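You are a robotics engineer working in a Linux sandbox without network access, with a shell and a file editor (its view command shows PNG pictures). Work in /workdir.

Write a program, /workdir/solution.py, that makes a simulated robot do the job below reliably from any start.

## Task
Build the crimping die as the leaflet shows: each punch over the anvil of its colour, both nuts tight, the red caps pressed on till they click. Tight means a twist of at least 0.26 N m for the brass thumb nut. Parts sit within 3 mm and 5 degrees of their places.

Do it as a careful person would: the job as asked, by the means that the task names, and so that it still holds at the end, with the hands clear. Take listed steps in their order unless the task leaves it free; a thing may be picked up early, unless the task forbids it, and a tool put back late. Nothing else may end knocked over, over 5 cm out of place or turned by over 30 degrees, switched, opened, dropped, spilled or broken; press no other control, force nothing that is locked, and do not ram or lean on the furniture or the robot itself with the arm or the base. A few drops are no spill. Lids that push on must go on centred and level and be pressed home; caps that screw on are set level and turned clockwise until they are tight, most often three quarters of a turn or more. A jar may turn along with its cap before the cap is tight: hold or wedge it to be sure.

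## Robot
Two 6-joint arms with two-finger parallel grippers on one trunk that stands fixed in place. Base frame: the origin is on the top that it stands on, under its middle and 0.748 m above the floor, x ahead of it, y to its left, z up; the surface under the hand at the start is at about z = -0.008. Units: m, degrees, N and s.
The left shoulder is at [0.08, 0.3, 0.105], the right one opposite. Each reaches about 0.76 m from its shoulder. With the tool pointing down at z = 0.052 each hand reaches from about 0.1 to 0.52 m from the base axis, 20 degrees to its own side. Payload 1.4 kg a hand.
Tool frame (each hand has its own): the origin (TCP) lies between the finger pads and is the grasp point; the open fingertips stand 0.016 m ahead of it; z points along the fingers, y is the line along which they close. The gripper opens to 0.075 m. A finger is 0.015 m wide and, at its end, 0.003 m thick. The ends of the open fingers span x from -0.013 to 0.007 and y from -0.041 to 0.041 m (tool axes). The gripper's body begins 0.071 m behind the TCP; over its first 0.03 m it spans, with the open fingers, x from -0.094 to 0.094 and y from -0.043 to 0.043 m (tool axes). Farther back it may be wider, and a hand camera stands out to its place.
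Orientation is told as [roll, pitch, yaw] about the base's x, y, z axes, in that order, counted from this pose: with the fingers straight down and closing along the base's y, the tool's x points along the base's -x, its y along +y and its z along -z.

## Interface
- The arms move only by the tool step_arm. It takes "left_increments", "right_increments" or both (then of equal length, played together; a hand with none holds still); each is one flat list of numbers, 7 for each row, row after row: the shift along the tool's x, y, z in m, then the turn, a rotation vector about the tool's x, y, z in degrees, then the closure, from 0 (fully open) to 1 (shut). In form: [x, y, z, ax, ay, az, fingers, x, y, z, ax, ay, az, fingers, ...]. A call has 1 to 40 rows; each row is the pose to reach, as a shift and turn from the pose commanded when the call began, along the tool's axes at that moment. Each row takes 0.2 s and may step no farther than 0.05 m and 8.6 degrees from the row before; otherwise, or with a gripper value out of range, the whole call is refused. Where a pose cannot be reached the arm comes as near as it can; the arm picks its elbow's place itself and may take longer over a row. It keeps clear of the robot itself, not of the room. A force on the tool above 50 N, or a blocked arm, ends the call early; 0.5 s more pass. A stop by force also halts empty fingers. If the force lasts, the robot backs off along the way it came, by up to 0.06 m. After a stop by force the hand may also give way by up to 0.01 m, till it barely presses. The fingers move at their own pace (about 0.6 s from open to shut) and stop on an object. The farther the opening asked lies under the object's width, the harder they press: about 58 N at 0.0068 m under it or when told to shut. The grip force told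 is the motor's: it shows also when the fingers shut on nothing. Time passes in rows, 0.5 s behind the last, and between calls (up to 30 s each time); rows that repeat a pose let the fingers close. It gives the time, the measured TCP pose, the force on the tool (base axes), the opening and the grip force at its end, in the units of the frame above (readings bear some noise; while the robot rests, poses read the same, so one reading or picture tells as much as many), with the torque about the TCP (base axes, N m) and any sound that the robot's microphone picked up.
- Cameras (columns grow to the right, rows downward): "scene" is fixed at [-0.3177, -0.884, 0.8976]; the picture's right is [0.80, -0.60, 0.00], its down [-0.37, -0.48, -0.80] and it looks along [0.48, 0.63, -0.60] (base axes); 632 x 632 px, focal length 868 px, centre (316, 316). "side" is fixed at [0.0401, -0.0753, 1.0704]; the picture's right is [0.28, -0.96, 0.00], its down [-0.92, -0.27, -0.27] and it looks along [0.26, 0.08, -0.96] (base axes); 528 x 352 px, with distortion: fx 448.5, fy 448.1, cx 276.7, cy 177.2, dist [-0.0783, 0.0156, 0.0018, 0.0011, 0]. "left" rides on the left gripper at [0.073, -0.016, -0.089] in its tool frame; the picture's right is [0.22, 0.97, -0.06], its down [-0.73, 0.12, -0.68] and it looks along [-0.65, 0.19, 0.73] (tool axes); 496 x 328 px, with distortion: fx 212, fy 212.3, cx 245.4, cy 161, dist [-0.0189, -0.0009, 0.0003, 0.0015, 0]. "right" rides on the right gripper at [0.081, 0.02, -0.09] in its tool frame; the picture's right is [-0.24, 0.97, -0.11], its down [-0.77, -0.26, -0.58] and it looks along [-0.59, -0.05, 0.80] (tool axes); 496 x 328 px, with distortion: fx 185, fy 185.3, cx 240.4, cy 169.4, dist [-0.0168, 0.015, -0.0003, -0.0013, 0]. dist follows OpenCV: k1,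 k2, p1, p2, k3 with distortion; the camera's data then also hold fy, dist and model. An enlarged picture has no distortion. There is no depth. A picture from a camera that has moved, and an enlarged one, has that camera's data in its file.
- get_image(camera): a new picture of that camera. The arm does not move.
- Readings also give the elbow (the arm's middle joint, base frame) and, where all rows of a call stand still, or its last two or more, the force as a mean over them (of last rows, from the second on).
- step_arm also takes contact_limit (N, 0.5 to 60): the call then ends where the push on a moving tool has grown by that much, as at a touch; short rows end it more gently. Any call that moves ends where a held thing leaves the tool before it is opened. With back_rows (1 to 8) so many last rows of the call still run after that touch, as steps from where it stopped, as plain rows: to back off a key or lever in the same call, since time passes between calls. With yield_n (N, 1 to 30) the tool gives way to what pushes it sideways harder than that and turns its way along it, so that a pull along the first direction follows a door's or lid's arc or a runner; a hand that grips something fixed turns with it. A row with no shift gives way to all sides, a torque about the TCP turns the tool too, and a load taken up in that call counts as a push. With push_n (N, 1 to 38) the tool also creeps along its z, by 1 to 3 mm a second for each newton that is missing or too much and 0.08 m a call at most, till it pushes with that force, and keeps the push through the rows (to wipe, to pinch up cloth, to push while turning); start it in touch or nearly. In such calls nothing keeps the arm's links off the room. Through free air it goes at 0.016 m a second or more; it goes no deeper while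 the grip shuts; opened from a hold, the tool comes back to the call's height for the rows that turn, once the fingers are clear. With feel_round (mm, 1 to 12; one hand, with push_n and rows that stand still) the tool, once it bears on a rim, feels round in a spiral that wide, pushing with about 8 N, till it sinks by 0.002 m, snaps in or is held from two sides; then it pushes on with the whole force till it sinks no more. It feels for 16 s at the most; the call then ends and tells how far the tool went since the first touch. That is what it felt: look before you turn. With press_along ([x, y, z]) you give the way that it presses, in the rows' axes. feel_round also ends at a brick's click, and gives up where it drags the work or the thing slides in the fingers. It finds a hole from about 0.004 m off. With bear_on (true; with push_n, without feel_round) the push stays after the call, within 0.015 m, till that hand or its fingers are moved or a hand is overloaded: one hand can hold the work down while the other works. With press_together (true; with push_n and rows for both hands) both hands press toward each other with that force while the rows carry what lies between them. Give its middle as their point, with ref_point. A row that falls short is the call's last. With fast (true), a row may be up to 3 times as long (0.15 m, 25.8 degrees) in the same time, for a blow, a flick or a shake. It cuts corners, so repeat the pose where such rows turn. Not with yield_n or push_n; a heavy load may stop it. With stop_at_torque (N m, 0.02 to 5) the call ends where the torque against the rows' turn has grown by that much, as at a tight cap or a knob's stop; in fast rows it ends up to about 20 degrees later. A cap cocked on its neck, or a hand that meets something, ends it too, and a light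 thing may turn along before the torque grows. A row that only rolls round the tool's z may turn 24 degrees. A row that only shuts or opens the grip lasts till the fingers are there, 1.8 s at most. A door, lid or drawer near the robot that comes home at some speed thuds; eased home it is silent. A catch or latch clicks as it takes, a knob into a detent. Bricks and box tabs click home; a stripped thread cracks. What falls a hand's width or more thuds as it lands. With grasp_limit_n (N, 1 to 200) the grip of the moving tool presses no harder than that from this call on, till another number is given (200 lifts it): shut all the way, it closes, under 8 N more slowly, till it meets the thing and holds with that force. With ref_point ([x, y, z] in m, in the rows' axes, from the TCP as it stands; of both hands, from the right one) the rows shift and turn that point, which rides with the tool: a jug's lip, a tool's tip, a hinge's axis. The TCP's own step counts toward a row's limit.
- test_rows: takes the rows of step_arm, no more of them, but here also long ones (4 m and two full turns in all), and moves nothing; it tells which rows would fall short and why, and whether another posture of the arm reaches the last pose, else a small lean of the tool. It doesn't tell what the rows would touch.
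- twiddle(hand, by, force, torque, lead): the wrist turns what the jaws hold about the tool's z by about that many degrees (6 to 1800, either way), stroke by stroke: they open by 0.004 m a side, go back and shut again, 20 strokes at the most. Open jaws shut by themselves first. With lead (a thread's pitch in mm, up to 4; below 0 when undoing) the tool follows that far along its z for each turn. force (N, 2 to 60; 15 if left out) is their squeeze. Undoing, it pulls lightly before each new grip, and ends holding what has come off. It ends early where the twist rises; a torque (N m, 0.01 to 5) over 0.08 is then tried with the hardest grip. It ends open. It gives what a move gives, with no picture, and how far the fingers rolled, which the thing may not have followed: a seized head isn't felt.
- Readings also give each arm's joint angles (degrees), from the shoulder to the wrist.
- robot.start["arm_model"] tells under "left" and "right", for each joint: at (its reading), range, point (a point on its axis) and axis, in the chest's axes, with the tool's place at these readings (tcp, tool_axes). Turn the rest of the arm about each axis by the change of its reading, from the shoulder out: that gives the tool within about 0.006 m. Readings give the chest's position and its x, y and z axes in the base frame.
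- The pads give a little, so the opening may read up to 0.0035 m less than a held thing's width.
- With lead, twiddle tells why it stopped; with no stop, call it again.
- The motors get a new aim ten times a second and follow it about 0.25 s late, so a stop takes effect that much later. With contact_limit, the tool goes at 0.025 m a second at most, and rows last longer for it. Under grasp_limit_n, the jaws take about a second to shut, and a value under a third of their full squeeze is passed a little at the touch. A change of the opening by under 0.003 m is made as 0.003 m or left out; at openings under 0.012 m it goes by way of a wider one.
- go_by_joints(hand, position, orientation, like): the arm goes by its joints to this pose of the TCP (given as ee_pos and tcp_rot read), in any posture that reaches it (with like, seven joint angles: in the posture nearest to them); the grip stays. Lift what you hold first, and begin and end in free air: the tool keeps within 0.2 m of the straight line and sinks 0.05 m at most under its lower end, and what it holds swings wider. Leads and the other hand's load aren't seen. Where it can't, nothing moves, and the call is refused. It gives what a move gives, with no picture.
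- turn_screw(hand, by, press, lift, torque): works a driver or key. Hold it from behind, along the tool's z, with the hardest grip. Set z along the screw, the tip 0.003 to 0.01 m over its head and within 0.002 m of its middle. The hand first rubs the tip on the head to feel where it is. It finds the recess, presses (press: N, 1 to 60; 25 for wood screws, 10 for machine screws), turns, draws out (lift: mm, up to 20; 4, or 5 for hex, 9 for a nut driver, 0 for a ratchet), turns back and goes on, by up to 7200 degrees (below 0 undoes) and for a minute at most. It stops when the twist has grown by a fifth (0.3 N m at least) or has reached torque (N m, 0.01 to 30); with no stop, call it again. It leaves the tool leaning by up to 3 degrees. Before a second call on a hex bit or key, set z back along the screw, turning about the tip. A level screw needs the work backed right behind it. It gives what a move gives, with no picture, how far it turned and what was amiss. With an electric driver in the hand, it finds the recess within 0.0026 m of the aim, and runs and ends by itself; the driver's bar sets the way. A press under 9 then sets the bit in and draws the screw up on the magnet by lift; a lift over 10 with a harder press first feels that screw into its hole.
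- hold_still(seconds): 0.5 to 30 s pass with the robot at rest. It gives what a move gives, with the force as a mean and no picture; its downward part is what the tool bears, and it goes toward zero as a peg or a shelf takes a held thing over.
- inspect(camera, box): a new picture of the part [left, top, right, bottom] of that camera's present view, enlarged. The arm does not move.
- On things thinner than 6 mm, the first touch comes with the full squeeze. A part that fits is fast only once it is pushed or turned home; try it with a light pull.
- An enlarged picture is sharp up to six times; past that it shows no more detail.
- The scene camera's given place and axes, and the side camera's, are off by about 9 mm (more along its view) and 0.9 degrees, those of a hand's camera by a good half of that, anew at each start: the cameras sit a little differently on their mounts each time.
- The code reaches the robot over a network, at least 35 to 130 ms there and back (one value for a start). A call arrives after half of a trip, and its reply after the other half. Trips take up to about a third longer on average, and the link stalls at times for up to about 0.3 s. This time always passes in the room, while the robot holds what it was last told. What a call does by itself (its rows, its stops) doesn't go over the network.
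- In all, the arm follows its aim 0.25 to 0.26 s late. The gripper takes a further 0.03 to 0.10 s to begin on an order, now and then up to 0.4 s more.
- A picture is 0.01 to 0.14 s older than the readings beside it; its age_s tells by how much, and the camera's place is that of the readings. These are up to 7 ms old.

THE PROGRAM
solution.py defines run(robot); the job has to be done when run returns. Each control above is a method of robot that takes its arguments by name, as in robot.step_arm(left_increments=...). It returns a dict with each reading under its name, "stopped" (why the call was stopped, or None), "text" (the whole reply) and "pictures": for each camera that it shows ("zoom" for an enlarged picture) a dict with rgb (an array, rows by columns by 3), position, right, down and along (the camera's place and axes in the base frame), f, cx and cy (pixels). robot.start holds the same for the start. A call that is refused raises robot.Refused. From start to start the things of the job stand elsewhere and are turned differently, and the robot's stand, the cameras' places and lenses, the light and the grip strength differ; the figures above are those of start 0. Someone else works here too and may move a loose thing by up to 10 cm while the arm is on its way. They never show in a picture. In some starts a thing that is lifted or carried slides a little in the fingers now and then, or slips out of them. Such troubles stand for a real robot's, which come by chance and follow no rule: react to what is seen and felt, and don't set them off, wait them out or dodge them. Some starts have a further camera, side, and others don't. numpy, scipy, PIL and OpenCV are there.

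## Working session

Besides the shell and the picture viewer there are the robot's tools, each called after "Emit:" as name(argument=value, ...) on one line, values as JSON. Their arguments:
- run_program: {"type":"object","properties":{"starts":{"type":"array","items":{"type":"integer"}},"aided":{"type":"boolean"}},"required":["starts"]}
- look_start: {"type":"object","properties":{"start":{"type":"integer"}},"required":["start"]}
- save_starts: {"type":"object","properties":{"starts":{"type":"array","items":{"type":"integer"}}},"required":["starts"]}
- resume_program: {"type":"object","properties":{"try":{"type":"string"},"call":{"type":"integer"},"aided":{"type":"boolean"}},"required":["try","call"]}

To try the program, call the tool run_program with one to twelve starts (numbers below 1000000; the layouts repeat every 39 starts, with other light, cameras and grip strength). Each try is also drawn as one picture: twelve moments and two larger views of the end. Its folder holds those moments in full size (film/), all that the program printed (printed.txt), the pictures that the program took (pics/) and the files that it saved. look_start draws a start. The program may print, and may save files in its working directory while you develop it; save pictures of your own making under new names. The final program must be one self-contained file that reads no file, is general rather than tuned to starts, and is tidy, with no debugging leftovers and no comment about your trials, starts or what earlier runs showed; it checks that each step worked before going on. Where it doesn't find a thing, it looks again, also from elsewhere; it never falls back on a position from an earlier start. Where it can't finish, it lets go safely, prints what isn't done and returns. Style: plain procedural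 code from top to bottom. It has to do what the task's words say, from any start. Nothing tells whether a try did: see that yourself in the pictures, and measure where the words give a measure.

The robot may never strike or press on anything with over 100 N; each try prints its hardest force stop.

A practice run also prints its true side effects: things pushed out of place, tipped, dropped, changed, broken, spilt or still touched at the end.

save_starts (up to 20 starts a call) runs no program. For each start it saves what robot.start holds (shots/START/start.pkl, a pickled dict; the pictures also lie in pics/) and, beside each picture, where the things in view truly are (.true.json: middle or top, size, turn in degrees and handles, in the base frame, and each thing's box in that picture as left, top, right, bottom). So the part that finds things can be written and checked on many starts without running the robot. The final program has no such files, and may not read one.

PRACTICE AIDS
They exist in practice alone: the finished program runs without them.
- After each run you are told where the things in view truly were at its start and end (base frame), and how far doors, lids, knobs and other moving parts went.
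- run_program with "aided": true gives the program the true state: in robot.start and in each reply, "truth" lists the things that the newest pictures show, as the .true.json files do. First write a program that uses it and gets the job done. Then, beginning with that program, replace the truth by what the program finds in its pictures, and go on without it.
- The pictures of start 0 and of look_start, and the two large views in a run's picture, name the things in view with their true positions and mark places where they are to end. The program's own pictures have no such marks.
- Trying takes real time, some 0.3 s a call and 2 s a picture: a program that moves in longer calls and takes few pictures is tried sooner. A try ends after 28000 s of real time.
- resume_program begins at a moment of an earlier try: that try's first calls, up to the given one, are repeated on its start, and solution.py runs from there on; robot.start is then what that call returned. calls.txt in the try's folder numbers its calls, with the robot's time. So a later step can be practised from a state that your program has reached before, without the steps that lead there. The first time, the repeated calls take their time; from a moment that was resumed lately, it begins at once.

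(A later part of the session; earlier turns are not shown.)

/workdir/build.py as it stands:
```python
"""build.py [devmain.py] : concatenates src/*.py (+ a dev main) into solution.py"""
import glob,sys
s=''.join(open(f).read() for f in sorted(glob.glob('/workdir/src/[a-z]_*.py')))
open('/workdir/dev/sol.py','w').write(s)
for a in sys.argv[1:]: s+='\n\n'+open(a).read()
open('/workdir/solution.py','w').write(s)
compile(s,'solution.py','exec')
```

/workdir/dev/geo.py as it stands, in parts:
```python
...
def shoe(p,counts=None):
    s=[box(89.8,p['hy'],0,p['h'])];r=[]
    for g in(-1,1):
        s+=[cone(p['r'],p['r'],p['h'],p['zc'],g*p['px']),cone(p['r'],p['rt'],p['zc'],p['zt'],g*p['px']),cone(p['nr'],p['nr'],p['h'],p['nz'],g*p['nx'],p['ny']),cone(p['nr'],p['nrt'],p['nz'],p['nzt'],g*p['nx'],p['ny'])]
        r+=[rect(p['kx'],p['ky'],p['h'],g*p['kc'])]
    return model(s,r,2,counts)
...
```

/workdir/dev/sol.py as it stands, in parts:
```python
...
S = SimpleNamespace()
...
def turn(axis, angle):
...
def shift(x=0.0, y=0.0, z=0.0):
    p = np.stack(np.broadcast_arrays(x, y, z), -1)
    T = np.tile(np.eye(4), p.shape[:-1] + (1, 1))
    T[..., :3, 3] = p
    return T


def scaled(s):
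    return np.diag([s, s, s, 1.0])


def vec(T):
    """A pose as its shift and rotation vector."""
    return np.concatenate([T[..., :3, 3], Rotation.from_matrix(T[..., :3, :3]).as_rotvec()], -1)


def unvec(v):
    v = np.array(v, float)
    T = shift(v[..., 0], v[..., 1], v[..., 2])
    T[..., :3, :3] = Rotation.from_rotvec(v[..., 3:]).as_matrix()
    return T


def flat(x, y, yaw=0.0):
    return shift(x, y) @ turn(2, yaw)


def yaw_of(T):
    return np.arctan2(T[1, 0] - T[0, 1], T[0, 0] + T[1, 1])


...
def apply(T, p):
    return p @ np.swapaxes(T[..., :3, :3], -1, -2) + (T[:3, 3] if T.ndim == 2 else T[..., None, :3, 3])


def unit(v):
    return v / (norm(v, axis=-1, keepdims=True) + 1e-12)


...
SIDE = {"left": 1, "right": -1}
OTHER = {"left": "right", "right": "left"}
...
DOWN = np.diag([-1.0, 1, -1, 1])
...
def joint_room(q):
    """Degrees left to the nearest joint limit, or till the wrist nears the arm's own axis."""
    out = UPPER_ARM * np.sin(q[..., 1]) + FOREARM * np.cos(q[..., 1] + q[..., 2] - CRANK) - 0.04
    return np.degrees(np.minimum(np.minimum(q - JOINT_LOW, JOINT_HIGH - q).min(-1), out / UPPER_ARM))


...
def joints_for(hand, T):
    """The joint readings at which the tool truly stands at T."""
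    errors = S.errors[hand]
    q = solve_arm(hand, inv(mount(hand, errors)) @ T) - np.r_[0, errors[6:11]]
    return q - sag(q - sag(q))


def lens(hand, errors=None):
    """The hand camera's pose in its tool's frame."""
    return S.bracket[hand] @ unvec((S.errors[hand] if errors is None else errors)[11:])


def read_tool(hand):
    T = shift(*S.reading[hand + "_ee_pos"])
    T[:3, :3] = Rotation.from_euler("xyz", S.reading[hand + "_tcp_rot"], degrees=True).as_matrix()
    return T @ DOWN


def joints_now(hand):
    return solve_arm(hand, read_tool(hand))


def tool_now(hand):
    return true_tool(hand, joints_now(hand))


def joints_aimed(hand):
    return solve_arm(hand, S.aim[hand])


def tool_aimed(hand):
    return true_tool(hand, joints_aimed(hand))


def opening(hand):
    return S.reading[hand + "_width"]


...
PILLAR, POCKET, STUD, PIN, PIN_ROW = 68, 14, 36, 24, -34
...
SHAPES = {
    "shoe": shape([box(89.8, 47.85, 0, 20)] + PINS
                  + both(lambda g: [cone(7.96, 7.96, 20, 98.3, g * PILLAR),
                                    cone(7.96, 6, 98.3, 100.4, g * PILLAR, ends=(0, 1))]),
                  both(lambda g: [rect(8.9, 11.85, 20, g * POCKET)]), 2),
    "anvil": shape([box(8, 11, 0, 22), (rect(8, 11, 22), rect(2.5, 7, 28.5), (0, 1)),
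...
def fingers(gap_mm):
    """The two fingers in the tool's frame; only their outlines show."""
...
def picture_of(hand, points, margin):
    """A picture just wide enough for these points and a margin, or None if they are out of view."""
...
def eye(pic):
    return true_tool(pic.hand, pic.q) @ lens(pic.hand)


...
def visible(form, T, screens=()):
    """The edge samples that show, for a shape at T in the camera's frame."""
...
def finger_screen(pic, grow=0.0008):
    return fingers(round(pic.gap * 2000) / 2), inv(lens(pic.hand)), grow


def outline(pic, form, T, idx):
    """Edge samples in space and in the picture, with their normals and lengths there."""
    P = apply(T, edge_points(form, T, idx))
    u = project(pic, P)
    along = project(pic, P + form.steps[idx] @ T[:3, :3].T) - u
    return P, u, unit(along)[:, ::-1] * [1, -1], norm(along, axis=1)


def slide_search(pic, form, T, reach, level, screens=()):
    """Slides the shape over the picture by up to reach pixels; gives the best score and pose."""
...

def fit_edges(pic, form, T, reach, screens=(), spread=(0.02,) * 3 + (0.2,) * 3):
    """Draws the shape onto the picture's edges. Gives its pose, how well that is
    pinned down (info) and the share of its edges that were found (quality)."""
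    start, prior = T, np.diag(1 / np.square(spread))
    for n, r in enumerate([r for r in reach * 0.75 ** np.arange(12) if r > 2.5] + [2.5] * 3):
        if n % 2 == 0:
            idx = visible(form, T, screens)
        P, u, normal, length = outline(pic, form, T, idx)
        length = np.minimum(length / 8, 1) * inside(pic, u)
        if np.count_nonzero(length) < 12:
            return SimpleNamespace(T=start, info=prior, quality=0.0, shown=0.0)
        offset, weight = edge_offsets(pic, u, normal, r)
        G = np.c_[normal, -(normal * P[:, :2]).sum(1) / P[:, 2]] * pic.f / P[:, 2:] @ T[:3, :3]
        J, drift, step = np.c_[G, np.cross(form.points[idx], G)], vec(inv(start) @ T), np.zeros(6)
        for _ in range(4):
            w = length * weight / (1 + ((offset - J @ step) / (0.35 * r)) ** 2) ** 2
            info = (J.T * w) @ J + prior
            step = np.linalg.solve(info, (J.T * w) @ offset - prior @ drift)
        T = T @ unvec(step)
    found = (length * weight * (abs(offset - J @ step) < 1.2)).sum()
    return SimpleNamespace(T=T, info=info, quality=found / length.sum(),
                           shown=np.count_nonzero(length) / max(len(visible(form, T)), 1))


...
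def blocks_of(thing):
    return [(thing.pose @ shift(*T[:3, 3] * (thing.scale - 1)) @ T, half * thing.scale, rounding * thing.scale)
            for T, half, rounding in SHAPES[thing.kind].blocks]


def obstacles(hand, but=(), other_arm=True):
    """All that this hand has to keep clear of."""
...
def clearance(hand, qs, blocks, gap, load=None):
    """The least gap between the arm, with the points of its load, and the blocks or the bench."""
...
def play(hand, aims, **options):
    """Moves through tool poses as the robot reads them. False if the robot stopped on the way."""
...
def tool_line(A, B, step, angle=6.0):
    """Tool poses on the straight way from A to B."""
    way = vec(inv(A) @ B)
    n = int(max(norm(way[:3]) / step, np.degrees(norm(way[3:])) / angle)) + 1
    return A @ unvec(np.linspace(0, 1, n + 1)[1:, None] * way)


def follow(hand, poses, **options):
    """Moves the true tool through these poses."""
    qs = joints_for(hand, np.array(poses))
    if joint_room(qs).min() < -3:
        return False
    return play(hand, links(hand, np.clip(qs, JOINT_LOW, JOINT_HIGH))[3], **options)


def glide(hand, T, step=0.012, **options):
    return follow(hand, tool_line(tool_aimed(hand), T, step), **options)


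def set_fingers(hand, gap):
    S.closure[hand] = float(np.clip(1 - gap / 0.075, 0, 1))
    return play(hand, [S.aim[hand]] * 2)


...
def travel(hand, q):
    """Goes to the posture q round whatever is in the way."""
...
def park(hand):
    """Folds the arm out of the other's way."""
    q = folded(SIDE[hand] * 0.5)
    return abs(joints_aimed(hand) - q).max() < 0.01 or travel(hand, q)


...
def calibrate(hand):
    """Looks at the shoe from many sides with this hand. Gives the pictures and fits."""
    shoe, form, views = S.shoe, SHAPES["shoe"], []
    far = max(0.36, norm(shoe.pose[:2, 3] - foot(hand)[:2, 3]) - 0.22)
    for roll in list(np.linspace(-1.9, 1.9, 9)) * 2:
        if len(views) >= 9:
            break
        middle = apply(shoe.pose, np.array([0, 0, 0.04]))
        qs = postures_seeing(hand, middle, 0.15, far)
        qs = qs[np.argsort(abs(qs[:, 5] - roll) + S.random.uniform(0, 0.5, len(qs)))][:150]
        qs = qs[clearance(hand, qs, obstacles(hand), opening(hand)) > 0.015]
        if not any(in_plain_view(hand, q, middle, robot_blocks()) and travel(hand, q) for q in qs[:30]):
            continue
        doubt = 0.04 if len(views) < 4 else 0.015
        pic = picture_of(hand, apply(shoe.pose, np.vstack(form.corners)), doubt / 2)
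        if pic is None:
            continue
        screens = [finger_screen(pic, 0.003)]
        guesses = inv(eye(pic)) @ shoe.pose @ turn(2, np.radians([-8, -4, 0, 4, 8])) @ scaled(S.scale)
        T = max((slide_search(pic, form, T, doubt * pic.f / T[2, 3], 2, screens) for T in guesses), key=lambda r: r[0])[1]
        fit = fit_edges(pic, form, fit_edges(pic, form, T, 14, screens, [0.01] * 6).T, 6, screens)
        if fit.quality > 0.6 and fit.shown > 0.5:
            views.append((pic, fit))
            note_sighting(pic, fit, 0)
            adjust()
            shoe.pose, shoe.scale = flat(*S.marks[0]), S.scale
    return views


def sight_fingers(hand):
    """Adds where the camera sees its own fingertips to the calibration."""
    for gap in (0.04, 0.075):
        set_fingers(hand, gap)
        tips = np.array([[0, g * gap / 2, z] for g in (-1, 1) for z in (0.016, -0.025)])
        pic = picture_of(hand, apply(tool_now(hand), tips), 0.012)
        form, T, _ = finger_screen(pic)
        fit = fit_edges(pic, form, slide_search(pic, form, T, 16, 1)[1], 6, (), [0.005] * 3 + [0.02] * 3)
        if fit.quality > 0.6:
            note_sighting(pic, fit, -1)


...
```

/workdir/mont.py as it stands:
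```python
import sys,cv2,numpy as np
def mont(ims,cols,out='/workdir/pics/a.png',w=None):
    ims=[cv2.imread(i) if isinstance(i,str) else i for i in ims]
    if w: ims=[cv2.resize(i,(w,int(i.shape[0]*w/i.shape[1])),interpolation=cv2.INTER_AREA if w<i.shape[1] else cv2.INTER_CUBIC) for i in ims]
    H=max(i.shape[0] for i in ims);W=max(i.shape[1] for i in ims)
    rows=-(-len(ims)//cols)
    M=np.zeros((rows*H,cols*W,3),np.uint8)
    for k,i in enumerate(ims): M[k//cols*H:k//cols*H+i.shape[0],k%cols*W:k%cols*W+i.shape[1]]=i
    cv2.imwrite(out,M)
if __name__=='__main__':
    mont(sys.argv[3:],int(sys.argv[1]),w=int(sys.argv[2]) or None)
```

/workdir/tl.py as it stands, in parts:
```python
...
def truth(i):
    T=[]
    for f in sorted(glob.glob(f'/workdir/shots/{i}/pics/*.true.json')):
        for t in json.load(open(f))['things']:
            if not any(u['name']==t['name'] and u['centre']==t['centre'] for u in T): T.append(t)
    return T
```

```bash
cd /workdir && python3 - <<'E'
p='src/c_vision.py';s=open(p).read()
s=s.replace('''def fit_edges(pic, form, T, reach, screens=(), spread=(0.02,) * 3 + (0.2,) * 3):
    """Draws the shape onto the picture's edges. Gives its pose, how well that is
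    pinned down (info) and the share of its edges that were found (quality)."""
    start, prior = T, np.diag(1 / np.square(spread))
''','''def within(millimetres, degrees):
    """A prior on a pose: how far it may shift along and turn about each of its own axes."""
    return np.diag(np.r_[np.full(3, 0.001) * millimetres, np.full(3, np.pi / 180) * degrees] ** -2)


def fit_edges(pic, form, T, reach, screens=(), prior=within(20, 12), expected=None):
    """Draws the shape onto the picture's edges. Gives its pose, how well that is
    pinned down (info) and the share of its edges that were found (quality)."""
    start = T if expected is None else expected
''')
s+='''

def pose_of(thing):
    for hand in SIDE:
        if S.held[hand] is thing:
            return tool_now(hand) @ S.in_hand[hand]
    return thing.pose


def corners_of(thing):
    return apply(pose_of(thing), np.vstack(SHAPES[thing.kind].corners) * S.scale)


def middle_of(thing):
    return apply(pose_of(thing), SHAPES[thing.kind].middle * S.scale)


def screens_for(pic, thing):
    """The fingers and those other things that may stand before this one."""
    view = inv(eye(pic))
    target, screens = apply(view, middle_of(thing)), [finger_screen(pic)]
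    for other in S.things:
        at = apply(view, middle_of(other))
        span = SHAPES[other.kind].radius / norm(at) + SHAPES[thing.kind].radius / norm(target)
        if other is not thing and norm(unit(at) - unit(target)) < span:
            screens.append((SHAPES[other.kind], view @ pose_of(other) @ scaled(S.scale), 0.0006))
    return screens


def fit_thing(pic, thing, doubt, prior):
    """Fits a thing within doubt of where it is believed to be; the fit gets its pose in the world."""
    form, screens = SHAPES[thing.kind], screens_for(pic, thing)
    expected = inv(eye(pic)) @ pose_of(thing) @ scaled(S.scale)
    per_metre = pic.f / norm(apply(expected, form.middle))
    level = int(np.clip(np.log2(per_metre * 0.0008), 0, 3))
    T = slide_search(pic, form, expected, doubt * per_metre, level, screens)[1] if doubt else expected
    fit = fit_edges(pic, form, T, 4 + 0.0008 * per_metre, screens, prior, expected)
    fit.pose, fit.pic = eye(pic) @ fit.T @ scaled(1 / S.scale), pic
    return fit


def look_at(hand, thing, doubt, prior):
    pic = picture_of(hand, corners_of(thing), doubt + 0.003)
    if pic is None:
        return SimpleNamespace(quality=0.0, shown=0.0)
    return fit_thing(pic, thing, doubt, prior)
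'''
open(p,'w').write(s)
p='src/e_calibrate.py';s=open(p).read()
s=s.replace("screens, [0.01] * 6).T","screens, within(10, 0.6)).T").replace("[0.005] * 3 + [0.02] * 3","within(5, 1.2)").replace("shoe.pose, shoe.scale = flat(*S.marks[0]), S.scale","shoe.pose = flat(*S.marks[0])")
open(p,'w').write(s)
p='src/d_motion.py';s=open(p).read()
s=s.replace("thing.scale","S.scale");open(p,'w').write(s)
E
cat > src/g_plan.py <<'E'


# ---------------------------------------------------------------- choosing hand and grip

# For each kind: the height of the fingertips, and the ways across it as (turn in degrees, width).
GRIPS = {"anvil": (11, [(0, 22), (90, 16)]), "guide": (3, [(0, 14), (90, 64)]), "collar": (5, [(0, 26)]),
         "spring": (14, [(0, 27)]), "plate": (3, [(0, 40)]), "punch": (32.5, [(0, 22), (90, 16)]),
         "bridge": (5, [(0, 28)]), "nut": (4, [(0, 24)]), "cap": (3.5, [(0, 24)])}
ROUND = ("collar", "spring", "nut", "cap")
SPARE_TO_TAKE, SPARE_TO_LEAVE = 0.013, 0.006


def grips_of(kind):
    """The ways to hold a part: the tool's pose in its frame, its width and a cost."""
    tips, ways = GRIPS[kind]
    grips = []
    for azimuth, width in ways:
        for lean in np.radians([-20, -10, 0, 7, 14, 21, 28, 35]):
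            height = (tips * S.scale + 7 * np.cos(lean) + 7 * abs(np.sin(lean))) / 1000
            tool = shift(z=height) @ turn(2, np.radians(azimuth)) @ DOWN @ turn(1, -lean) @ shift(z=-0.009)
            grips.append(SimpleNamespace(tool=tool, width=width * S.scale / 1000,
                                         cost=(lean / 0.35) ** 2 + (width > 50) + 3 * (kind == "nut" and lean != 0)))
    return grips


def likenesses(kind):
    """The turns about its own axis that leave a part as it is."""
    n = 24 if kind in ROUND else 2
    return turn(2, np.arange(n) * 2 * np.pi / n)


def hardship(hand, tools, rise, gap, blocks):
    """How awkward it is to come straight down by rise to each tool pose; infinite if it can't be done."""
    qs = joints_for(hand, shift(z=np.array([0, 0.25, 0.6, 1]) * rise)[:, None] @ tools)
    room, cost = joint_room(qs).min(0), np.full(len(tools), np.inf)
    ok = room > 0.5
    if ok.any():
        gaps = clearance(hand, qs[:, ok].reshape(-1, 6), blocks, min(gap, 0.075)).reshape(4, -1)
        tight = (np.maximum(0.012 - gaps, 0) / 0.008) ** 2
        cost[ok] = np.where(gaps.min(0) > 0.001, tight.sum(0) + (np.maximum(7 - room[ok], 0) / 4) ** 2
                            + 0.1 * qs[0, ok, 5] ** 2, np.inf)
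    return cost


def rise_to_take(thing):
    return (SHAPES[thing.kind].size[2] - GRIPS[thing.kind][0] / 1000) * S.scale + 0.012


def best_turn(hand, kind, pose, tool, rise, gap, blocks):
    """The likeness of a pose that is easiest to reach with the tool so placed on the part, and its cost."""
    poses = pose @ likenesses(kind)
    cost = hardship(hand, poses @ tool, rise, gap, blocks)
    return cost.min(), poses[cost.argmin()]


def plan_move(thing, goal, rise):
    """The cheapest hand and grip that take the thing and set it down at goal, or None."""
    plans = []
    for hand in SIDE:
        blocks = obstacles(hand, [thing], False)
        for grip in grips_of(thing.kind):
            take, pose = best_turn(hand, thing.kind, thing.pose, grip.tool, rise_to_take(thing),
                                   grip.width + SPARE_TO_TAKE, blocks)
            if take < np.inf:
                leave = best_turn(hand, thing.kind, goal, grip.tool, rise, grip.width + SPARE_TO_LEAVE, blocks)[0]
                plans.append(SimpleNamespace(hand=hand, grip=grip, pose=pose, cost=take + leave + grip.cost))
    return min((plan for plan in plans if plan.cost < np.inf), key=lambda plan: plan.cost, default=None)
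E
cat > src/h_handle.py <<'E'


# ---------------------------------------------------------------- taking and setting down

def up(T, by):
    return shift(z=by) @ T


def move_by(hand, dz, step=0.006):
    return glide(hand, up(tool_aimed(hand), dz), step)


def steer(hand, tool, points, tolerance, tries=8):
    """Corrects the command till the points, given in the tool's frame, lie as they do at this tool pose."""
    for _ in range(tries):
        now = tool_now(hand)
        miss = apply(tool, points) - apply(now, points)
        if norm(miss[:, :2], axis=1).max() < tolerance and abs(miss[:, 2]).max() < 2 * tolerance:
            return True
        follow(hand, [tool_aimed(hand) @ unvec(0.7 * vec(inv(now) @ tool))])
    return False


def on_bench(pose):
    return flat(pose[0, 3], pose[1, 3], yaw_of(pose))


def take(thing, plan):
    """Picks the thing up. False if it is not where it was, or does not stay in the fingers."""
    hand, grip, rise = plan.hand, plan.grip, rise_to_take(thing)
    thing.pose = plan.pose
    park(OTHER[hand])
    S.closure[hand] = max(0.0, 1 - (grip.width + SPARE_TO_TAKE) / 0.075)
    if not travel(hand, joints_for(hand, up(thing.pose @ grip.tool, rise))):
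        return False
    fit = look_at(hand, thing, 0.006, within([5, 5, 0.8], [0.4, 0.4, 4]))
    if fit.quality < 0.4:
        return False
    thing.pose = on_bench(fit.pose)
    tool = fit.pose @ grip.tool
    follow(hand, [*tool_line(tool_aimed(hand), up(tool, rise - 0.005), 0.006),
                  *tool_line(up(tool, rise - 0.005), tool, 0.008)])
    steer(hand, tool, np.zeros((1, 3)), 0.0006, 4)
    set_fingers(hand, grip.width + 0.004)
    set_fingers(hand, 0)
    if not grip.width - 0.005 < opening(hand) < grip.width + 0.002:
        return False
    S.held[hand], S.in_hand[hand] = thing, inv(tool_now(hand)) @ fit.pose
    measure_held(hand)
    return move_by(hand, rise - 0.003, 0.008)


def measure_held(hand):
    fit = look_at(hand, S.held[hand], 0.002, within(1, 1.5))
    if fit.quality > 0.4:
        S.in_hand[hand] = inv(tool_now(hand)) @ fit.pose
    return fit.quality > 0.4


def let_go(hand, rise):
    thing = S.held[hand]
    thing.pose, S.held[hand] = pose_of(thing), None
    set_fingers(hand, opening(hand) + SPARE_TO_LEAVE + 0.001)
    move_by(hand, rise, 0.01)
E
cat > src/i_assemble.py <<'E'


# ---------------------------------------------------------------- building the die

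# For each kind: what it sits on, its seat there (y, z), the height at which it
# first touches, and how far from its middle the holes or corners that must meet lie.
SEATS = {"anvil": ("shoe", 0, 12, 20, 10), "guide": ("shoe", PIN_ROW, 20, 29, PIN), "collar": ("shoe", 0, 20, 100.4, 0),
         "spring": ("shoe", 0, 38, 100.4, 0), "plate": ("shoe", 0, 72, 100.4, PILLAR), "punch": ("plate", 0, -15, 16, 7),
         "bridge": ("plate", 0, 16, 42, STUD), "nut": ("plate", 0, 34, 42, 0), "cap": ("shoe", 0, 88, 100.4, 0)}
HOVER = 0.012


def step(kind, x=0, colour=None):
    base, y, z, entry, arm = SEATS[kind]
    return SimpleNamespace(kind=kind, colour=colour, base=base, at=np.array([x, y, z]) * S.scale / 1000,
                           depth=(entry - z) * S.scale / 1000, arm=arm / 1000, thing=None)


def leaflet_steps():
    return [step("anvil", -POCKET, "black"), step("anvil", POCKET, "gold"), step("guide"),
            step("collar", -PILLAR), step("collar", PILLAR), step("spring", -PILLAR), step("spring", PILLAR),
            step("plate"), step("punch", -POCKET, "black"), step("punch", POCKET, "gold"), step("bridge"),
            step("nut", -STUD), step("nut", STUD), step("cap", -PILLAR), step("cap", PILLAR)]


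def base_of(job):
    return next(thing for thing in S.things if thing.kind == job.base)


def seat_of(job):
    return base_of(job).pose @ shift(*job.at)


def move_die(pose):
    """The shoe is found to be at this pose, and what is built on it goes along."""
    change = pose @ inv(S.shoe.pose)
    for thing in [S.shoe] + [job.thing for job in S.steps if job.thing]:
        thing.pose = change @ thing.pose


def measure_seat(hand, job):
    """Finds the die anew as this hand sees it from where it is now."""
    move_die(on_bench(S.shoe.pose))
    fit = look_at(hand, S.shoe, 0.002, within(1.5, 0.4))
    if fit.quality < 0.4:
        return False
    move_die(fit.pose)
    base = base_of(job)
    if base is not S.shoe:
        fit = fit_thing(fit.pic, base, 0, within([0.6, 0.6, 0.3], [0.3, 0.2, 0.5]))
        base.pose = fit.pose
    ends = apply(seat_of(job), np.array([[g * job.arm, 0, job.depth] for g in (-1, 1)]))
    pic = picture_of(hand, ends, 0.018)
    if pic:
        fit = fit_thing(pic, base, 0, inv(inv(fit.info) + inv(within(0.2, 0.03))))
        if base is S.shoe:
            move_die(fit.pose)
        base.pose = fit.pose
    return True


def height_over(job, thing):
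    return (inv(seat_of(job)) @ pose_of(thing))[2, 3]


def insert(hand, job):
    thing = S.held[hand]
    cost, seat = best_turn(hand, job.kind, seat_of(job), inv(S.in_hand[hand]), job.depth + HOVER,
                           opening(hand) + SPARE_TO_LEAVE, obstacles(hand))
    way_round = inv(seat_of(job)) @ seat
    if cost == np.inf or not travel(hand, joints_for(hand, up(seat, job.depth + HOVER) @ inv(S.in_hand[hand]))):
        return False
    if not (measure_held(hand) and measure_seat(hand, job)):
        return False
    tool = seat_of(job) @ way_round @ shift(z=job.depth + 0.002) @ inv(S.in_hand[hand])
    points = apply(S.in_hand[hand], np.array([[g * job.arm, 0, 0] for g in (-1, 1)]))
    glide(hand, tool, 0.005)
    steer(hand, tool, points, 0.0003)
    return True


def push_in(hand, job):
    thing = S.held[hand]
    down = -seat_of(job)[:3, 2]
    for _ in range(30):
        before = height_over(job, thing)
        by = 0.003 if before > job.depth - 0.004 else float(np.clip(before, 0.003, 0.012))
        glide(hand, shift(*down * by) @ tool_aimed(hand), 0.004)
        if (tool_aimed(hand) - tool_now(hand))[:3, 3] @ down > 0.004:
            break
    return height_over(job, thing)
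E
cat > dev/harness.py <<'E'
import pickle, time, os
np.set_printoptions(suppress=True, precision=2, linewidth=170)
DEV = SimpleNamespace(calls=0, fits=[], truth=None)
class Counted:
    def __init__(self, robot): self.robot = robot; self.start = robot.start; self.Refused = robot.Refused
    def __getattr__(self, name):
        f = getattr(self.robot, name)
        def call(**k):
            try: r = f(**k)
            except self.Refused as e:
                log('REFUSED', name, e); raise
            DEV.calls += 1
            if r.get('truth'): DEV.truth = r['truth']
            extra = [l for l in r['text'].split('\n') if not l.startswith(('left_', 'right_', 'chest', 'time_s', 'left joints', 'right joints'))] if name not in ('inspect', 'get_image') else []
            if extra: log('  TEXT', name, ' | '.join(extra)[:400])
            return r
        return call
def log(*a):
    with open('log.txt', 'a') as f: print(DEV.calls, *a, file=f)
def mm(T):
    v = vec(T); return np.r_[v[:3] * 1000, np.degrees(v[3:])]
def checkpoint(name):
    pickle.dump((DEV.calls, {k: v for k, v in S.__dict__.items() if k != 'robot'}), open(f'ck_{DEV.calls}.pkl', 'wb')); log('CHECKPOINT', name)
def restore(robot, path):
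    DEV.calls, d = pickle.load(open(path, 'rb')); S.__dict__.update(d); S.robot = Counted(robot)
def _wrap_fit(f):
    def g(pic, thing, doubt, prior):
        before = pose_of(thing); fit = f(pic, thing, doubt, prior)
        held = any(t is thing for t in S.held.values())
        log(f'  fit#{len(DEV.fits)} {thing.kind}{" held" * held} q {fit.quality:.2f} shown {fit.shown:.2f}', mm(inv(before) @ fit.pose))
        p = SimpleNamespace(**pic.__dict__); p.maps = {}; p.rgb = cv2.imencode('.png', pic.rgb)[1]
        DEV.fits.append(dict(pic=p, kind=thing.kind, colour=getattr(thing, 'colour', None), T=fit.T, held=held, eye=eye(pic), lens=lens(pic.hand), before=before, scale=S.scale, q=fit.quality,
                             others=[(t.kind, pose_of(t)) for t in S.things if t is not thing]))
        return fit
    return g
fit_thing = _wrap_fit(fit_thing)
def _trace(name):
    f = globals()[name]
    def g(*a, **k):
        r = f(*a, **k)
        if r is False or r is None: log('  failed', name)
        return r
    globals()[name] = g
for _n in ('travel', 'steer', 'follow'): _trace(_n)
def dump_fits(): pickle.dump(DEV.fits, open('fits.pkl', 'wb'))
def kind_of(name): return [k for k in ('plate', 'shoe', 'anvil', 'punch', 'guide', 'collar', 'spring', 'bridge', 'nut', 'cap') if k in name][0]
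def true_things(truth):
    return [SimpleNamespace(kind=kind_of(t['name']), colour=t['name'].split()[0] if kind_of(t['name']) in ('anvil', 'punch') else None,
                            pose=flat(*t['centre'][:2], np.radians(t['yaw']))) for t in truth if 'leaflet' not in t['name']]
E
cat > dev/t10.py <<'E'
import sys;sys.path.insert(0,'..')
from sol import *
import sol,tl,pickle,time
exec(open('harness.py').read())
d=pickle.load(open('../runs/008_start0/data.pkl','rb'));S.__dict__.update(d['S']);S.reading=d['start']
print(S.errors, S.marks)
S.unexplored=[];S.errors={h:np.zeros(17) for h in SIDE}
for i in range(27):
    t0=time.time();tr=tl.truth(i);S.things=true_things(tr);S.shoe=[t for t in S.things if t.kind=='shoe'][0]
    S.scale=[t for t in tr if 'shoe' in t['name']][0]['size'][0]/.18
    S.steps=leaflet_steps();out=[]
    for job in S.steps:
        c=[t for t in S.things if t.kind==job.kind and t.colour==job.colour and not any(j.thing is t for j in S.steps)]
        if not c:
            t=SimpleNamespace(kind=job.kind,colour=job.colour,pose=seat_of(job));S.things.append(t);job.thing=t;out.append('  ? ');continue
        P=[(plan_move(t,seat_of(job),job.depth+HOVER),t) for t in c]
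        p,t=min(P,key=lambda r:r[0].cost if r[0] else 1e9)
        if p: out.append('%s%+03d'%(p.hand[0],round(np.degrees(np.arcsin(p.grip.tool[2,0]))*-1)))
        else:
            a=[h[0] for h in SIDE if any(best_turn(h,t.kind,t.pose,g.tool,rise_to_take(t),g.width+.013,obstacles(h,[t],False))[0]<1e9 for g in grips_of(t.kind))]
            b=[h[0] for h in SIDE if any(best_turn(h,t.kind,seat_of(job),g.tool,job.depth+HOVER,g.width+.006,obstacles(h,[t],False))[0]<1e9 for g in grips_of(t.kind))]
            out.append((''.join(a)+'>'+''.join(b)).upper().ljust(4))
        t.pose=seat_of(job);job.thing=t
    print('%2d'%i,*out,round(time.time()-t0,1))
E
cd dev; cd ..; python3 build.py; cd dev; python3 t10.py
```

```text
{'left': array([-0.01,  0.  ,  0.  ,  0.  , -0.01,  0.  , -0.01, -0.  , -0.02, -0.06,  0.07, -0.  , -0.01,  0.  , -0.  ,  0.  ,  0.  ]), 'right': array([ 0.01, -0.  ,  0.  , -0.  , -0.01, -0.01, -0.01,  0.  ,  0.05,  0.  ,  0.01, -0.  , -0.  ,  0.  , -0.  , -0.  , -0.01])} [[ 0.28 -0.02 -1.67]]
 0 l+00 l+14 l+14 l-10 r-10 l+07 r+07 r+07 r+07 r+14 r+07 l+00 r+00 l+00 l+14 5.5
 1 l+00 l+07 l+14 l+00 l+00 l+00 l+00 l+00 l+07 l-10 r-20 l+00 l+00 r+14 r-10 3.7
 2 l+00 l+14 l+14 l+00 l-10 l+00 l+07 l+00 l+00 r+14 l+00 l+00 r+00 l+00 l+07 3.3
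 3 l+00 r+14 l+14 l+07 l+07 r+00 l+14 l+07 r+07 r+00 r+00 r+00 r+00 r+07 r+07 4.0
 4 l+00 r+07 r+14 l-10 r-10 l+00 l+07 l+00 r+07 r+07 l+07 l+00 r+00 r+14 l+07 3.7
 5 r+07 l+07   ?  l-10 r+21 l+00 l-20 l+00 l-10 r+21 l+07 l+00 l+00 l+00 l+14 3.6
 6 l+00 l+14 l+14 l+07 l+07 l+00 l+00 l+00 l+07 l+00 l+00 l+00 l+00 l+00 r+21 3.1
 7 l+07 l+07 l+14 l+00 l+00 l+00 l+00 l+00 l+00 l+07 l+07 l+00   ?  l+00 l+28 2.7
 8 l+00 r+14 r+14 r-10 l-10 l+07 l+14 l+07 r+14 r+14 l+14 r+00 r+14 l+00 l+14 4.2
 9 r+07 r+07 r+14 r-10 r-10 r+07 r+35 r+00 r+00 r+00 r+00 r+00 r+00 r+00 r+00 3.4
10 l+00 l+14 l+14 l-10 l-20 l+07 l+21 l+07 l+14 r-10 l+14 r+14 r+00 r+14 r+00 2.2
11 r+00 l+07 l+14 r-10 r+07 r+21 r+07 l+21 r+14 r+14 r+14 r+14 l+14 r+21 l-10 2.6
12 l+00 l+14 l+14 l+00 r+00 l+00 l+07 r+14 l+00 r+07 r+00 r+00 r+00 r+07 l+07 5.4
13 l+00 l+14 l+14 r+00 r+00 r+00 l+28 l+14 r+14 r+00 r+00 r+00 r+00 r+00 r+00 4.0
14 l+00 l+07 l+00 l-10 l-10 l+07 l+00 l+07 l+07 r+21 l+07 l+00 r+21 l+07 l+14 3.1
15 l+00 l+07 l+14 l-10 l-10 r+07 l+00 l+07 r+07 l+00 r+07 r+00 r+00 l+07 r+14 3.8
16 l+00 l+07 r+14 r-10 l-10 l+14 l-10 l+07 r+07 r+00 l+14 r+00 l+00 r-10 r+07 4.7
17 r+00 L>R  r+14 r-10 r-10 r+00 r+00 r+00 r+00 r+00 r+00 r+00 r+00 r+00 r+00 3.1
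18 l+00 l+14 r+14 l+00 l+21 l+00 l+07 r+07 r+14 l+00 l+00 l+00 r+00 r+14 r+00 2.8
19 l+14 l+14 l+14 r+00 l+21 l+07 r+07 r+07 r+00 r+00 r-10 r+00 r+00 r+00 r-10 3.6
20 r+00 l+14 r+14 l+07 l-20 l+07 l-20 r+07   ?  r+07 r+07 r+00 r+00 r+07 r-10 2.6
21 r+00 l+14 l+14 r+07 r+00 r+07 l+14 r+00 r+07 r+07 r+07 r+00 l+14 r+07 r-10 4.1
22 r+14 r+07 l+14 r+00 l+07 l+07 l+07 r+00 r+00 r+00 r+00 r+00 r+00 r+00 r+00 3.7
23 l-10 r+14 r+14 r+00 r+00 r+00 r+07 r+00 r+00 r+14 r+00 r+00 r+00 r+07 r+07 3.5
24 l+00 r+14 l+14 l+00 r+00 l+00 l+07 l+00 r+00 r+00 l+07 l+00 r+00 r+00 r-10 3.6
25 r+00 r+07 l+14 r-10 r-10 l+14 l+35 r+14 r+07 r+07 r+07 r+00 r+00 r+07 l+35 3.4
26 l+00 l+14 l+14 l+00 l+00 l+00 l+00 l+00 r+21 l+00 l+00 l+00 l+00 l+00 r+14 3.8
```

```bash
cd /workdir && cat > dev/m_asm.py <<'E'
def run(robot):
    d=pickle.load(open('/workdir/runs/008_start0/data.pkl','rb'))
    S.__dict__.update(d['S']);S.robot=Counted(robot);S.cameras=d['start']['pictures'];DEV.calls=239
    S.reading=S.robot.hold_still(seconds=0.5);S.unexplored=[]
    T=true_things(d['start']['truth']);sh=[t for t in T if t.kind=='shoe'][0]
    off=shift(*(S.shoe.pose-sh.pose)[:3,3])
    for t in T: t.pose=off@t.pose
    S.things=[S.shoe]+[t for t in T if t is not sh];S.shoe.colour=None
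    S.steps=leaflet_steps()
    try:
      for job in S.steps[:11]:
        c=[t for t in S.things if t.kind==job.kind and t.colour==job.colour and not any(j.thing is t for j in S.steps)]
        p,t=min([(plan_move(t,seat_of(job),job.depth+HOVER),t) for t in c],key=lambda r:r[0].cost if r[0] else 1e9)
        log('JOB',job.kind,job.colour,p.hand,p.cost,p.grip.width)
        if not take(t,p): print('take failed',job.kind);break
        log('width',opening(p.hand),S.reading[p.hand+'_finger_force'])
        if not insert(p.hand,job): print('insert failed',job.kind);break
        hand=p.hand;down=-seat_of(job)[:3,2]
        for _ in range(30):
            before=height_over(job,t)
            lag=(tool_aimed(hand) - tool_now(hand))[:3, 3] @ down
            log('   push',mm(inv(seat_of(job))@pose_of(t))[:3],'lag %.1f'%(lag*1000),S.reading[hand+'_ft_force'])
            if lag>0.004: break
            by = 0.003 if before > job.depth - 0.004 else float(np.clip(before, 0.003, 0.02))
            glide(hand, shift(*down * by) @ tool_aimed(hand), 0.004)
        print(job.kind,'%.1f'%(1000*height_over(job,t)))
        move_by(hand,0.003)
        let_go(hand,rise_to_take(t));job.thing=t
        checkpoint(job.kind)
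    finally: dump_fits()
E
python3 build.py dev/harness.py dev/m_asm.py
```

```text
(no output)
```

Emit:
resume_program(try="008_start0", call=239, aided=true)

```text
start 0: the program ran to its end; ended at 282 s after 123 calls; force stops 0; side effects: the hand isn't clear of die shoe; picture: runs/011_start0/film.png
truly, at the start (base frame, m): die shoe middle [0.282, -0.013, 0.043], turned -95.0 degrees; black anvil middle [0.314, 0.403, 0.008], turned -134.0 degrees; black punch middle [0.437, -0.226, 0.013], turned 137.0 degrees; gold anvil middle [0.374, 0.22, 0.008], turned -53.0 degrees; gold punch middle [0.535, -0.215, 0.013], turned -7.0 degrees; white terminal guide middle [0.308, 0.192, 0.001], turned -68.0 degrees; stop collar middle [0.141, 0.14, 0.001], turned 162.0 degrees; green die spring middle [0.238, 0.181, 0.009], turned 164.0 degrees; stop collar middle [0.177, 0.069, 0.001], turned -36.0 degrees; green die spring middle [0.27, 0.114, 0.009], turned 8.0 degrees; blue punch plate middle [0.383, -0.074, 0.013], turned 84.0 degrees; clamp bridge middle [0.371, -0.415, 0.006], turned -62.0 degrees; brass thumb nut middle [0.321, 0.114, 0.001], turned -58.0 degrees; red pillar cap middle [0.144, -0.069, -0.001], turned 71.0 degrees; brass thumb nut middle [0.242, -0.207, 0.001], turned -78.0 degrees; red pillar cap middle [0.259, -0.137, -0.001], turned 137.0 degrees
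truly, at the end (base frame, m): die shoe middle [0.282, -0.013, 0.043], turned -95.0 degrees; black anvil middle [0.284, 0.001, 0.02], turned -96.0 degrees; black punch middle [0.437, -0.226, 0.013], turned 137.0 degrees; gold anvil middle [0.282, -0.027, 0.02], turned -96.0 degrees; gold punch middle [0.535, -0.215, 0.013], turned -7.0 degrees; white terminal guide middle [0.248, -0.01, 0.022], turned -95.0 degrees; stop collar middle [0.289, 0.057, 0.022], turned 86.0 degrees; green die spring middle [0.238, 0.181, 0.009], turned 164.0 degrees; stop collar middle [0.177, 0.069, 0.001], turned -36.0 degrees; green die spring middle [0.27, 0.114, 0.009], turned 8.0 degrees; blue punch plate middle [0.383, -0.074, 0.013], turned 84.0 degrees; clamp bridge middle [0.371, -0.415, 0.006], turned -62.0 degrees; brass thumb nut middle [0.321, 0.114, 0.001], turned -58.0 degrees; red pillar cap middle [0.144, -0.069, -0.001], turned 71.0 degrees; brass thumb nut middle [0.242, -0.207, 0.001], turned -78.0 degrees; red pillar cap middle [0.259, -0.137, -0.001], turned 137.0 degrees
anvil 0.6
anvil -1.0
guide 9.3
collar -1.1
take failed collar
```

```bash
cd /workdir && cat runs/011_start0/log.txt | cut -c1-150 | sed 's/  */ /g'
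cat > dev/show.py <<'E'
"""show.py run idx... : overlays of logged fits"""
import sys,pickle;sys.path.insert(0,'/workdir');sys.path.insert(0,'/workdir/dev')
from sol import *
from mont import mont
def load_pic(f):
    p=SimpleNamespace(**f['pic'].__dict__);p.rgb=cv2.imdecode(p.rgb,1);p.maps={};return p
def overlay(p,form,T,screens=(),im=None,col=(255,0,255)):
    im=p.rgb.copy() if im is None else im
    idx=visible(form,T,screens)
    for u in outline(p,form,T,idx)[1]:
        if abs(u).max()<5000: cv2.circle(im,(int(round(u[0]*8)),int(round(u[1]*8))),7,col,-1,cv2.LINE_AA,3)
    return im
if __name__=='__main__':
    F=pickle.load(open(f'/workdir/runs/{sys.argv[1]}/fits.pkl','rb'));ims=[]
    for i in sys.argv[2:]:
        f=F[int(i)];p=load_pic(f);im=overlay(p,SHAPES[f['kind']],f['T'])
        cv2.putText(im,f"{i} {f['kind']} {f['q']:.2f}",(5,18),0,.6,(255,255,0),2);ims.append(im)
    mont(ims,min(3,len(ims)) if len(ims)!=4 else 2,w=None if len(ims)<5 else 480)
E
python3 dev/show.py 011_start0 0 1 4 10 11 12 13 14 20
```

```text
240 JOB anvil black left 1.4473988828472357 0.016377401747939464
242 fit#0 anvil q 0.65 shown 1.00 [-1.54 2.56 0.36 -0.32 0.37 -0.57]
248 fit#1 anvil held q 0.59 shown 0.72 [ 0.09 0.08 0.47 -0.13 -0.07 0.4 ]
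249 width 0.0155 58.0
251 fit#2 anvil held q 0.62 shown 0.72 [ 0.05 0.22 1.13 2. 0.2 -0.09]
252 fit#3 shoe q 0.89 shown 0.87 [ 0.58 -0.45 0.78 0.18 0.01 -0.23]
253 fit#4 shoe q 0.72 shown 0.05 [ 0.2 -0.04 -0.09 -0.01 0. -0. ]
262 failed steer
262 push [ 0.01 0.15 11.64] lag -0.3 [0.5, 0.0, -0.7]
263 push [-0.4 0.56 9.57] lag 0.7 [0.3, 0.4, 0.5]
264 push [-0.24 0.48 7.64] lag 1.7 [0.2, 0.4, 0.5]
265 push [-0.58 1.15 4.27] lag 1.4 [-0.3, -0.8, 0.7]
266 push [-0.34 1.06 0.75] lag 0.8 [-0.5, 0.0, 1.9]
267 push [-0.01 0.78 0.84] lag 3.9 [-0.1, -1.2, 3.0]
268 push [0. 0.68 0.65] lag 6.7 [2.4, -1.6, 4.1]
271 CHECKPOINT anvil
271 JOB anvil gold left 2.355919148821655 0.02251892740341676
273 fit#5 anvil q 0.90 shown 1.00 [ 2.24 0.73 0.35 0.19 -0.69 -0.53]
278 fit#6 anvil held q 0.72 shown 0.71 [ 1.01 -0.36 0.75 -0.12 -2.25 -0.01]
279 width 0.0216 57.5
281 fit#7 anvil held q 0.78 shown 0.64 [ 0.56 0.07 -0.89 -0.06 0.94 -0.21]
282 fit#8 shoe q 0.94 shown 0.64 [-0.17 1.12 1.44 0.22 -0.15 0.05]
283 fit#9 shoe q 0.78 shown 0.11 [ 0.18 -0.05 0.16 -0.01 -0.02 0.02]
292 failed steer
292 push [ 0.2 0.81 10.95] lag -0.3 [3.6, -4.3, 0.3]
293 push [1.07 1.45 9.45] lag 1.2 [1.4, -2.7, -0.2]
294 push [0.46 1.2 6.26] lag 1.0 [2.6, -5.1, 0.0]
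295 push [0.79 0.62 3.71] lag 1.4 [-0.2, 0.1, 0.5]
296 push [ 0.92 0.46 -0.61] lag 0.8 [-1.0, 0.9, -0.9]
297 push [ 1.03 0.37 -0.91] lag 3.5 [-1.2, 1.2, 1.0]
298 push [ 0.7 0.64 -1.01] lag 6.4 [1.1, -1.5, 3.4]
301 CHECKPOINT anvil
301 JOB guide None left 2.991390871561463 0.01433022652944703
303 fit#10 guide q 0.83 shown 1.00 [ 1.81 0.07 -0.26 0.14 -0.43 -0.82]
309 fit#11 guide held q 0.80 shown 0.66 [-0.03 -1.07 0.61 0.03 -0.46 -0.53]
310 width 0.0133 58.4
312 fit#12 guide held q 0.74 shown 0.66 [-0.24 -0.1 0.15 0.04 0.11 0.02]
313 fit#13 shoe q 0.93 shown 0.40 [-0.87 -0.05 1.14 0.11 -0.21 0.15]
314 fit#14 shoe q 0.93 shown 0.15 [ 0.15 0.03 -0.12 -0.02 0.01 0.06]
323 failed steer
323 push [-0.39 -0.85 10.87] lag -1.9 [-0.6, 0.6, -0.1]
324 push [ 1.6 0.47 10.88] lag 1.1 [4.3, -4.6, 1.0]
325 push [2.1 1.06 9.41] lag 2.7 [-0.2, -0.7, -0.2]
326 push [2.42 0.71 9.3 ] lag 5.5 [2.2, -3.7, 4.4]
329 CHECKPOINT guide
329 JOB collar None left 2.488331711919446 0.026613277840401624
331 fit#15 collar q 0.91 shown 1.00 [-1.54 1.73 -0.1 0.32 -0.48 -1.8 ]
337 fit#16 collar held q 0.88 shown 0.77 [-0.03 0.08 -0.3 -0.02 -0.31 -0.56]
338 width 0.0248 57.7
340 fit#17 collar held q 0.87 shown 0.77 [-0.04 0.05 0.09 0.29 0.07 -0.5 ]
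341 fit#18 shoe q 0.96 shown 0.46 [-0.58 0.8 0.53 0.12 -0.03 -0.01]
342 fit#19 shoe q 0.97 shown 0.08 [-0.2 0.08 0.19 0.06 0.04 -0.01]
349 push [-0.16 0.1 83.84] lag -3.0 [0.7, -0.6, 0.0]
350 push [-0.1 -0.27 81.94] lag -1.9 [-0.3, -2.6, 0.1]
351 push [ 0.64 -0.14 80.34] lag -0.5 [0.0, 1.5, 0.1]
352 push [ 0.84 0.1 79.84] lag 2.0 [0.8, -1.7, 1.9]
353 push [ 0.65 -0.53 76.34] lag 1.5 [0.5, -1.2, 1.0]
354 push [ 0.5 -0.47 55.6 ] lag 0.8 [0.6, -0.7, -0.1]
355 push [ 0.65 -0.52 36.12] lag 1.3 [0.2, -1.3, 1.0]
356 push [ 0.76 -0.9 16.57] lag 1.7 [0.0, -0.6, 0.6]
357 push [ 0.67 -0.91 -0.71] lag 1.0 [-1.0, 0.2, -1.0]
358 push [ 0.75 -0.7 -1.01] lag 3.7 [-1.6, -1.9, 2.8]
359 push [ 0.69 -0.78 -1.1 ] lag 6.6 [-0.6, -2.4, 5.3]
362 CHECKPOINT collar
362 JOB collar None right 2.40092026240121 0.026613277840401624
362 failed travel
362 failed travelTraceback (most recent call last):
  File "/workdir/dev/show.py", line 16, in <module>
    f=F[int(i)];p=load_pic(f);im=overlay(p,SHAPES[f['kind']],f['T'])
      ~^^^^^^^^
IndexError: list index out of range
```

View /workdir/pics/a.png

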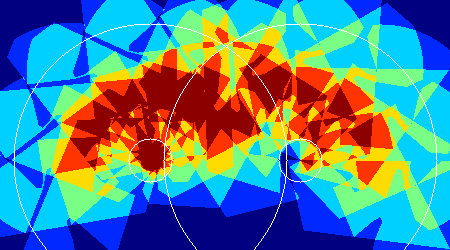

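```bash
cd /workdir && python3 dev/show.py 011_start0 0 1 4 6 10 11 13 14 16
cat > dev/m_fric.py <<'E'
def run(robot):
    import pickle
    d=pickle.load(open('/workdir/runs/008_start0/data.pkl','rb'))
    S.__dict__.update(d['S']);S.robot=robot;S.cameras=d['start']['pictures']
    S.reading=robot.hold_still(seconds=0.5)
    h='left'
    T=shift(0.36,0.15,0.10)@turn(2,0.5)@DOWN
    q=joints_for(h,T);S.unexplored=[]
    travel(h,q);A=S.aim[h].copy()
    L=[]
    def rec(k): L.append(np.r_[k,1000*(read_tool(h)-S.aim[h])[:3,3],np.degrees(vec(read_tool(h)@inv(S.aim[h]))[3:]),np.degrees(joints_now(h)-joints_aimed(h))])
    for i in range(6): play(h,[A]);rec(0)
    for i in range(10): play(h,[shift(z=-1e-5*i)@A]);rec(1)
    for i in range(10): play(h,[shift(z=.01)@A,shift(z=.005)@A,A]);rec(2)
    for i in range(10): play(h,[shift(z=.01)@A,shift(z=.005)@A,A,A,A]);rec(3)
    for i in range(16): play(h,[shift(z=-.001*i)@A]);rec(4)
    for i in range(4): S.reading=robot.hold_still(seconds=2);rec(5)
    np.save('fr.npy',L)
E
python3 build.py dev/m_fric.py
```

```text
(no output)
```

Emit:
resume_program(try="008_start0", call=239, aided=true)

```text
start 0: the program ran to its end; ended at 229 s after 58 calls; force stops 0; side effects: none; picture: runs/012_start0/film.png
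truly, at the start (base frame, m): die shoe middle [0.282, -0.013, 0.043], turned -95.0 degrees; black anvil middle [0.314, 0.403, 0.008], turned -134.0 degrees; black punch middle [0.437, -0.226, 0.013], turned 137.0 degrees; gold anvil middle [0.374, 0.22, 0.008], turned -53.0 degrees; gold punch middle [0.535, -0.215, 0.013], turned -7.0 degrees; white terminal guide middle [0.308, 0.192, 0.001], turned -68.0 degrees; stop collar middle [0.141, 0.14, 0.001], turned 162.0 degrees; green die spring middle [0.238, 0.181, 0.009], turned 164.0 degrees; stop collar middle [0.177, 0.069, 0.001], turned -36.0 degrees; green die spring middle [0.27, 0.114, 0.009], turned 8.0 degrees; blue punch plate middle [0.383, -0.074, 0.013], turned 84.0 degrees; clamp bridge middle [0.371, -0.415, 0.006], turned -62.0 degrees; brass thumb nut middle [0.321, 0.114, 0.001], turned -58.0 degrees; red pillar cap middle [0.144, -0.069, -0.001], turned 71.0 degrees; brass thumb nut middle [0.242, -0.207, 0.001], turned -78.0 degrees; red pillar cap middle [0.259, -0.137, -0.001], turned 137.0 degrees
truly, at the end (base frame, m): die shoe middle [0.282, -0.013, 0.043], turned -95.0 degrees; black anvil middle [0.314, 0.403, 0.008], turned -134.0 degrees; black punch middle [0.437, -0.226, 0.013], turned 137.0 degrees; gold anvil middle [0.374, 0.22, 0.008], turned -53.0 degrees; gold punch middle [0.535, -0.215, 0.013], turned -7.0 degrees; white terminal guide middle [0.308, 0.192, 0.001], turned -68.0 degrees; stop collar middle [0.141, 0.14, 0.001], turned 162.0 degrees; green die spring middle [0.238, 0.181, 0.009], turned 164.0 degrees; stop collar middle [0.177, 0.069, 0.001], turned -36.0 degrees; green die spring middle [0.27, 0.114, 0.009], turned 8.0 degrees; blue punch plate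 middle [0.383, -0.074, 0.013], turned 84.0 degrees; clamp bridge middle [0.371, -0.415, 0.006], turned -62.0 degrees; brass thumb nut middle [0.321, 0.114, 0.001], turned -58.0 degrees; red pillar cap middle [0.144, -0.069, -0.001], turned 71.0 degrees; brass thumb nut middle [0.242, -0.207, 0.001], turned -78.0 degrees; red pillar cap middle [0.259, -0.137, -0.001], turned 137.0 degrees
```

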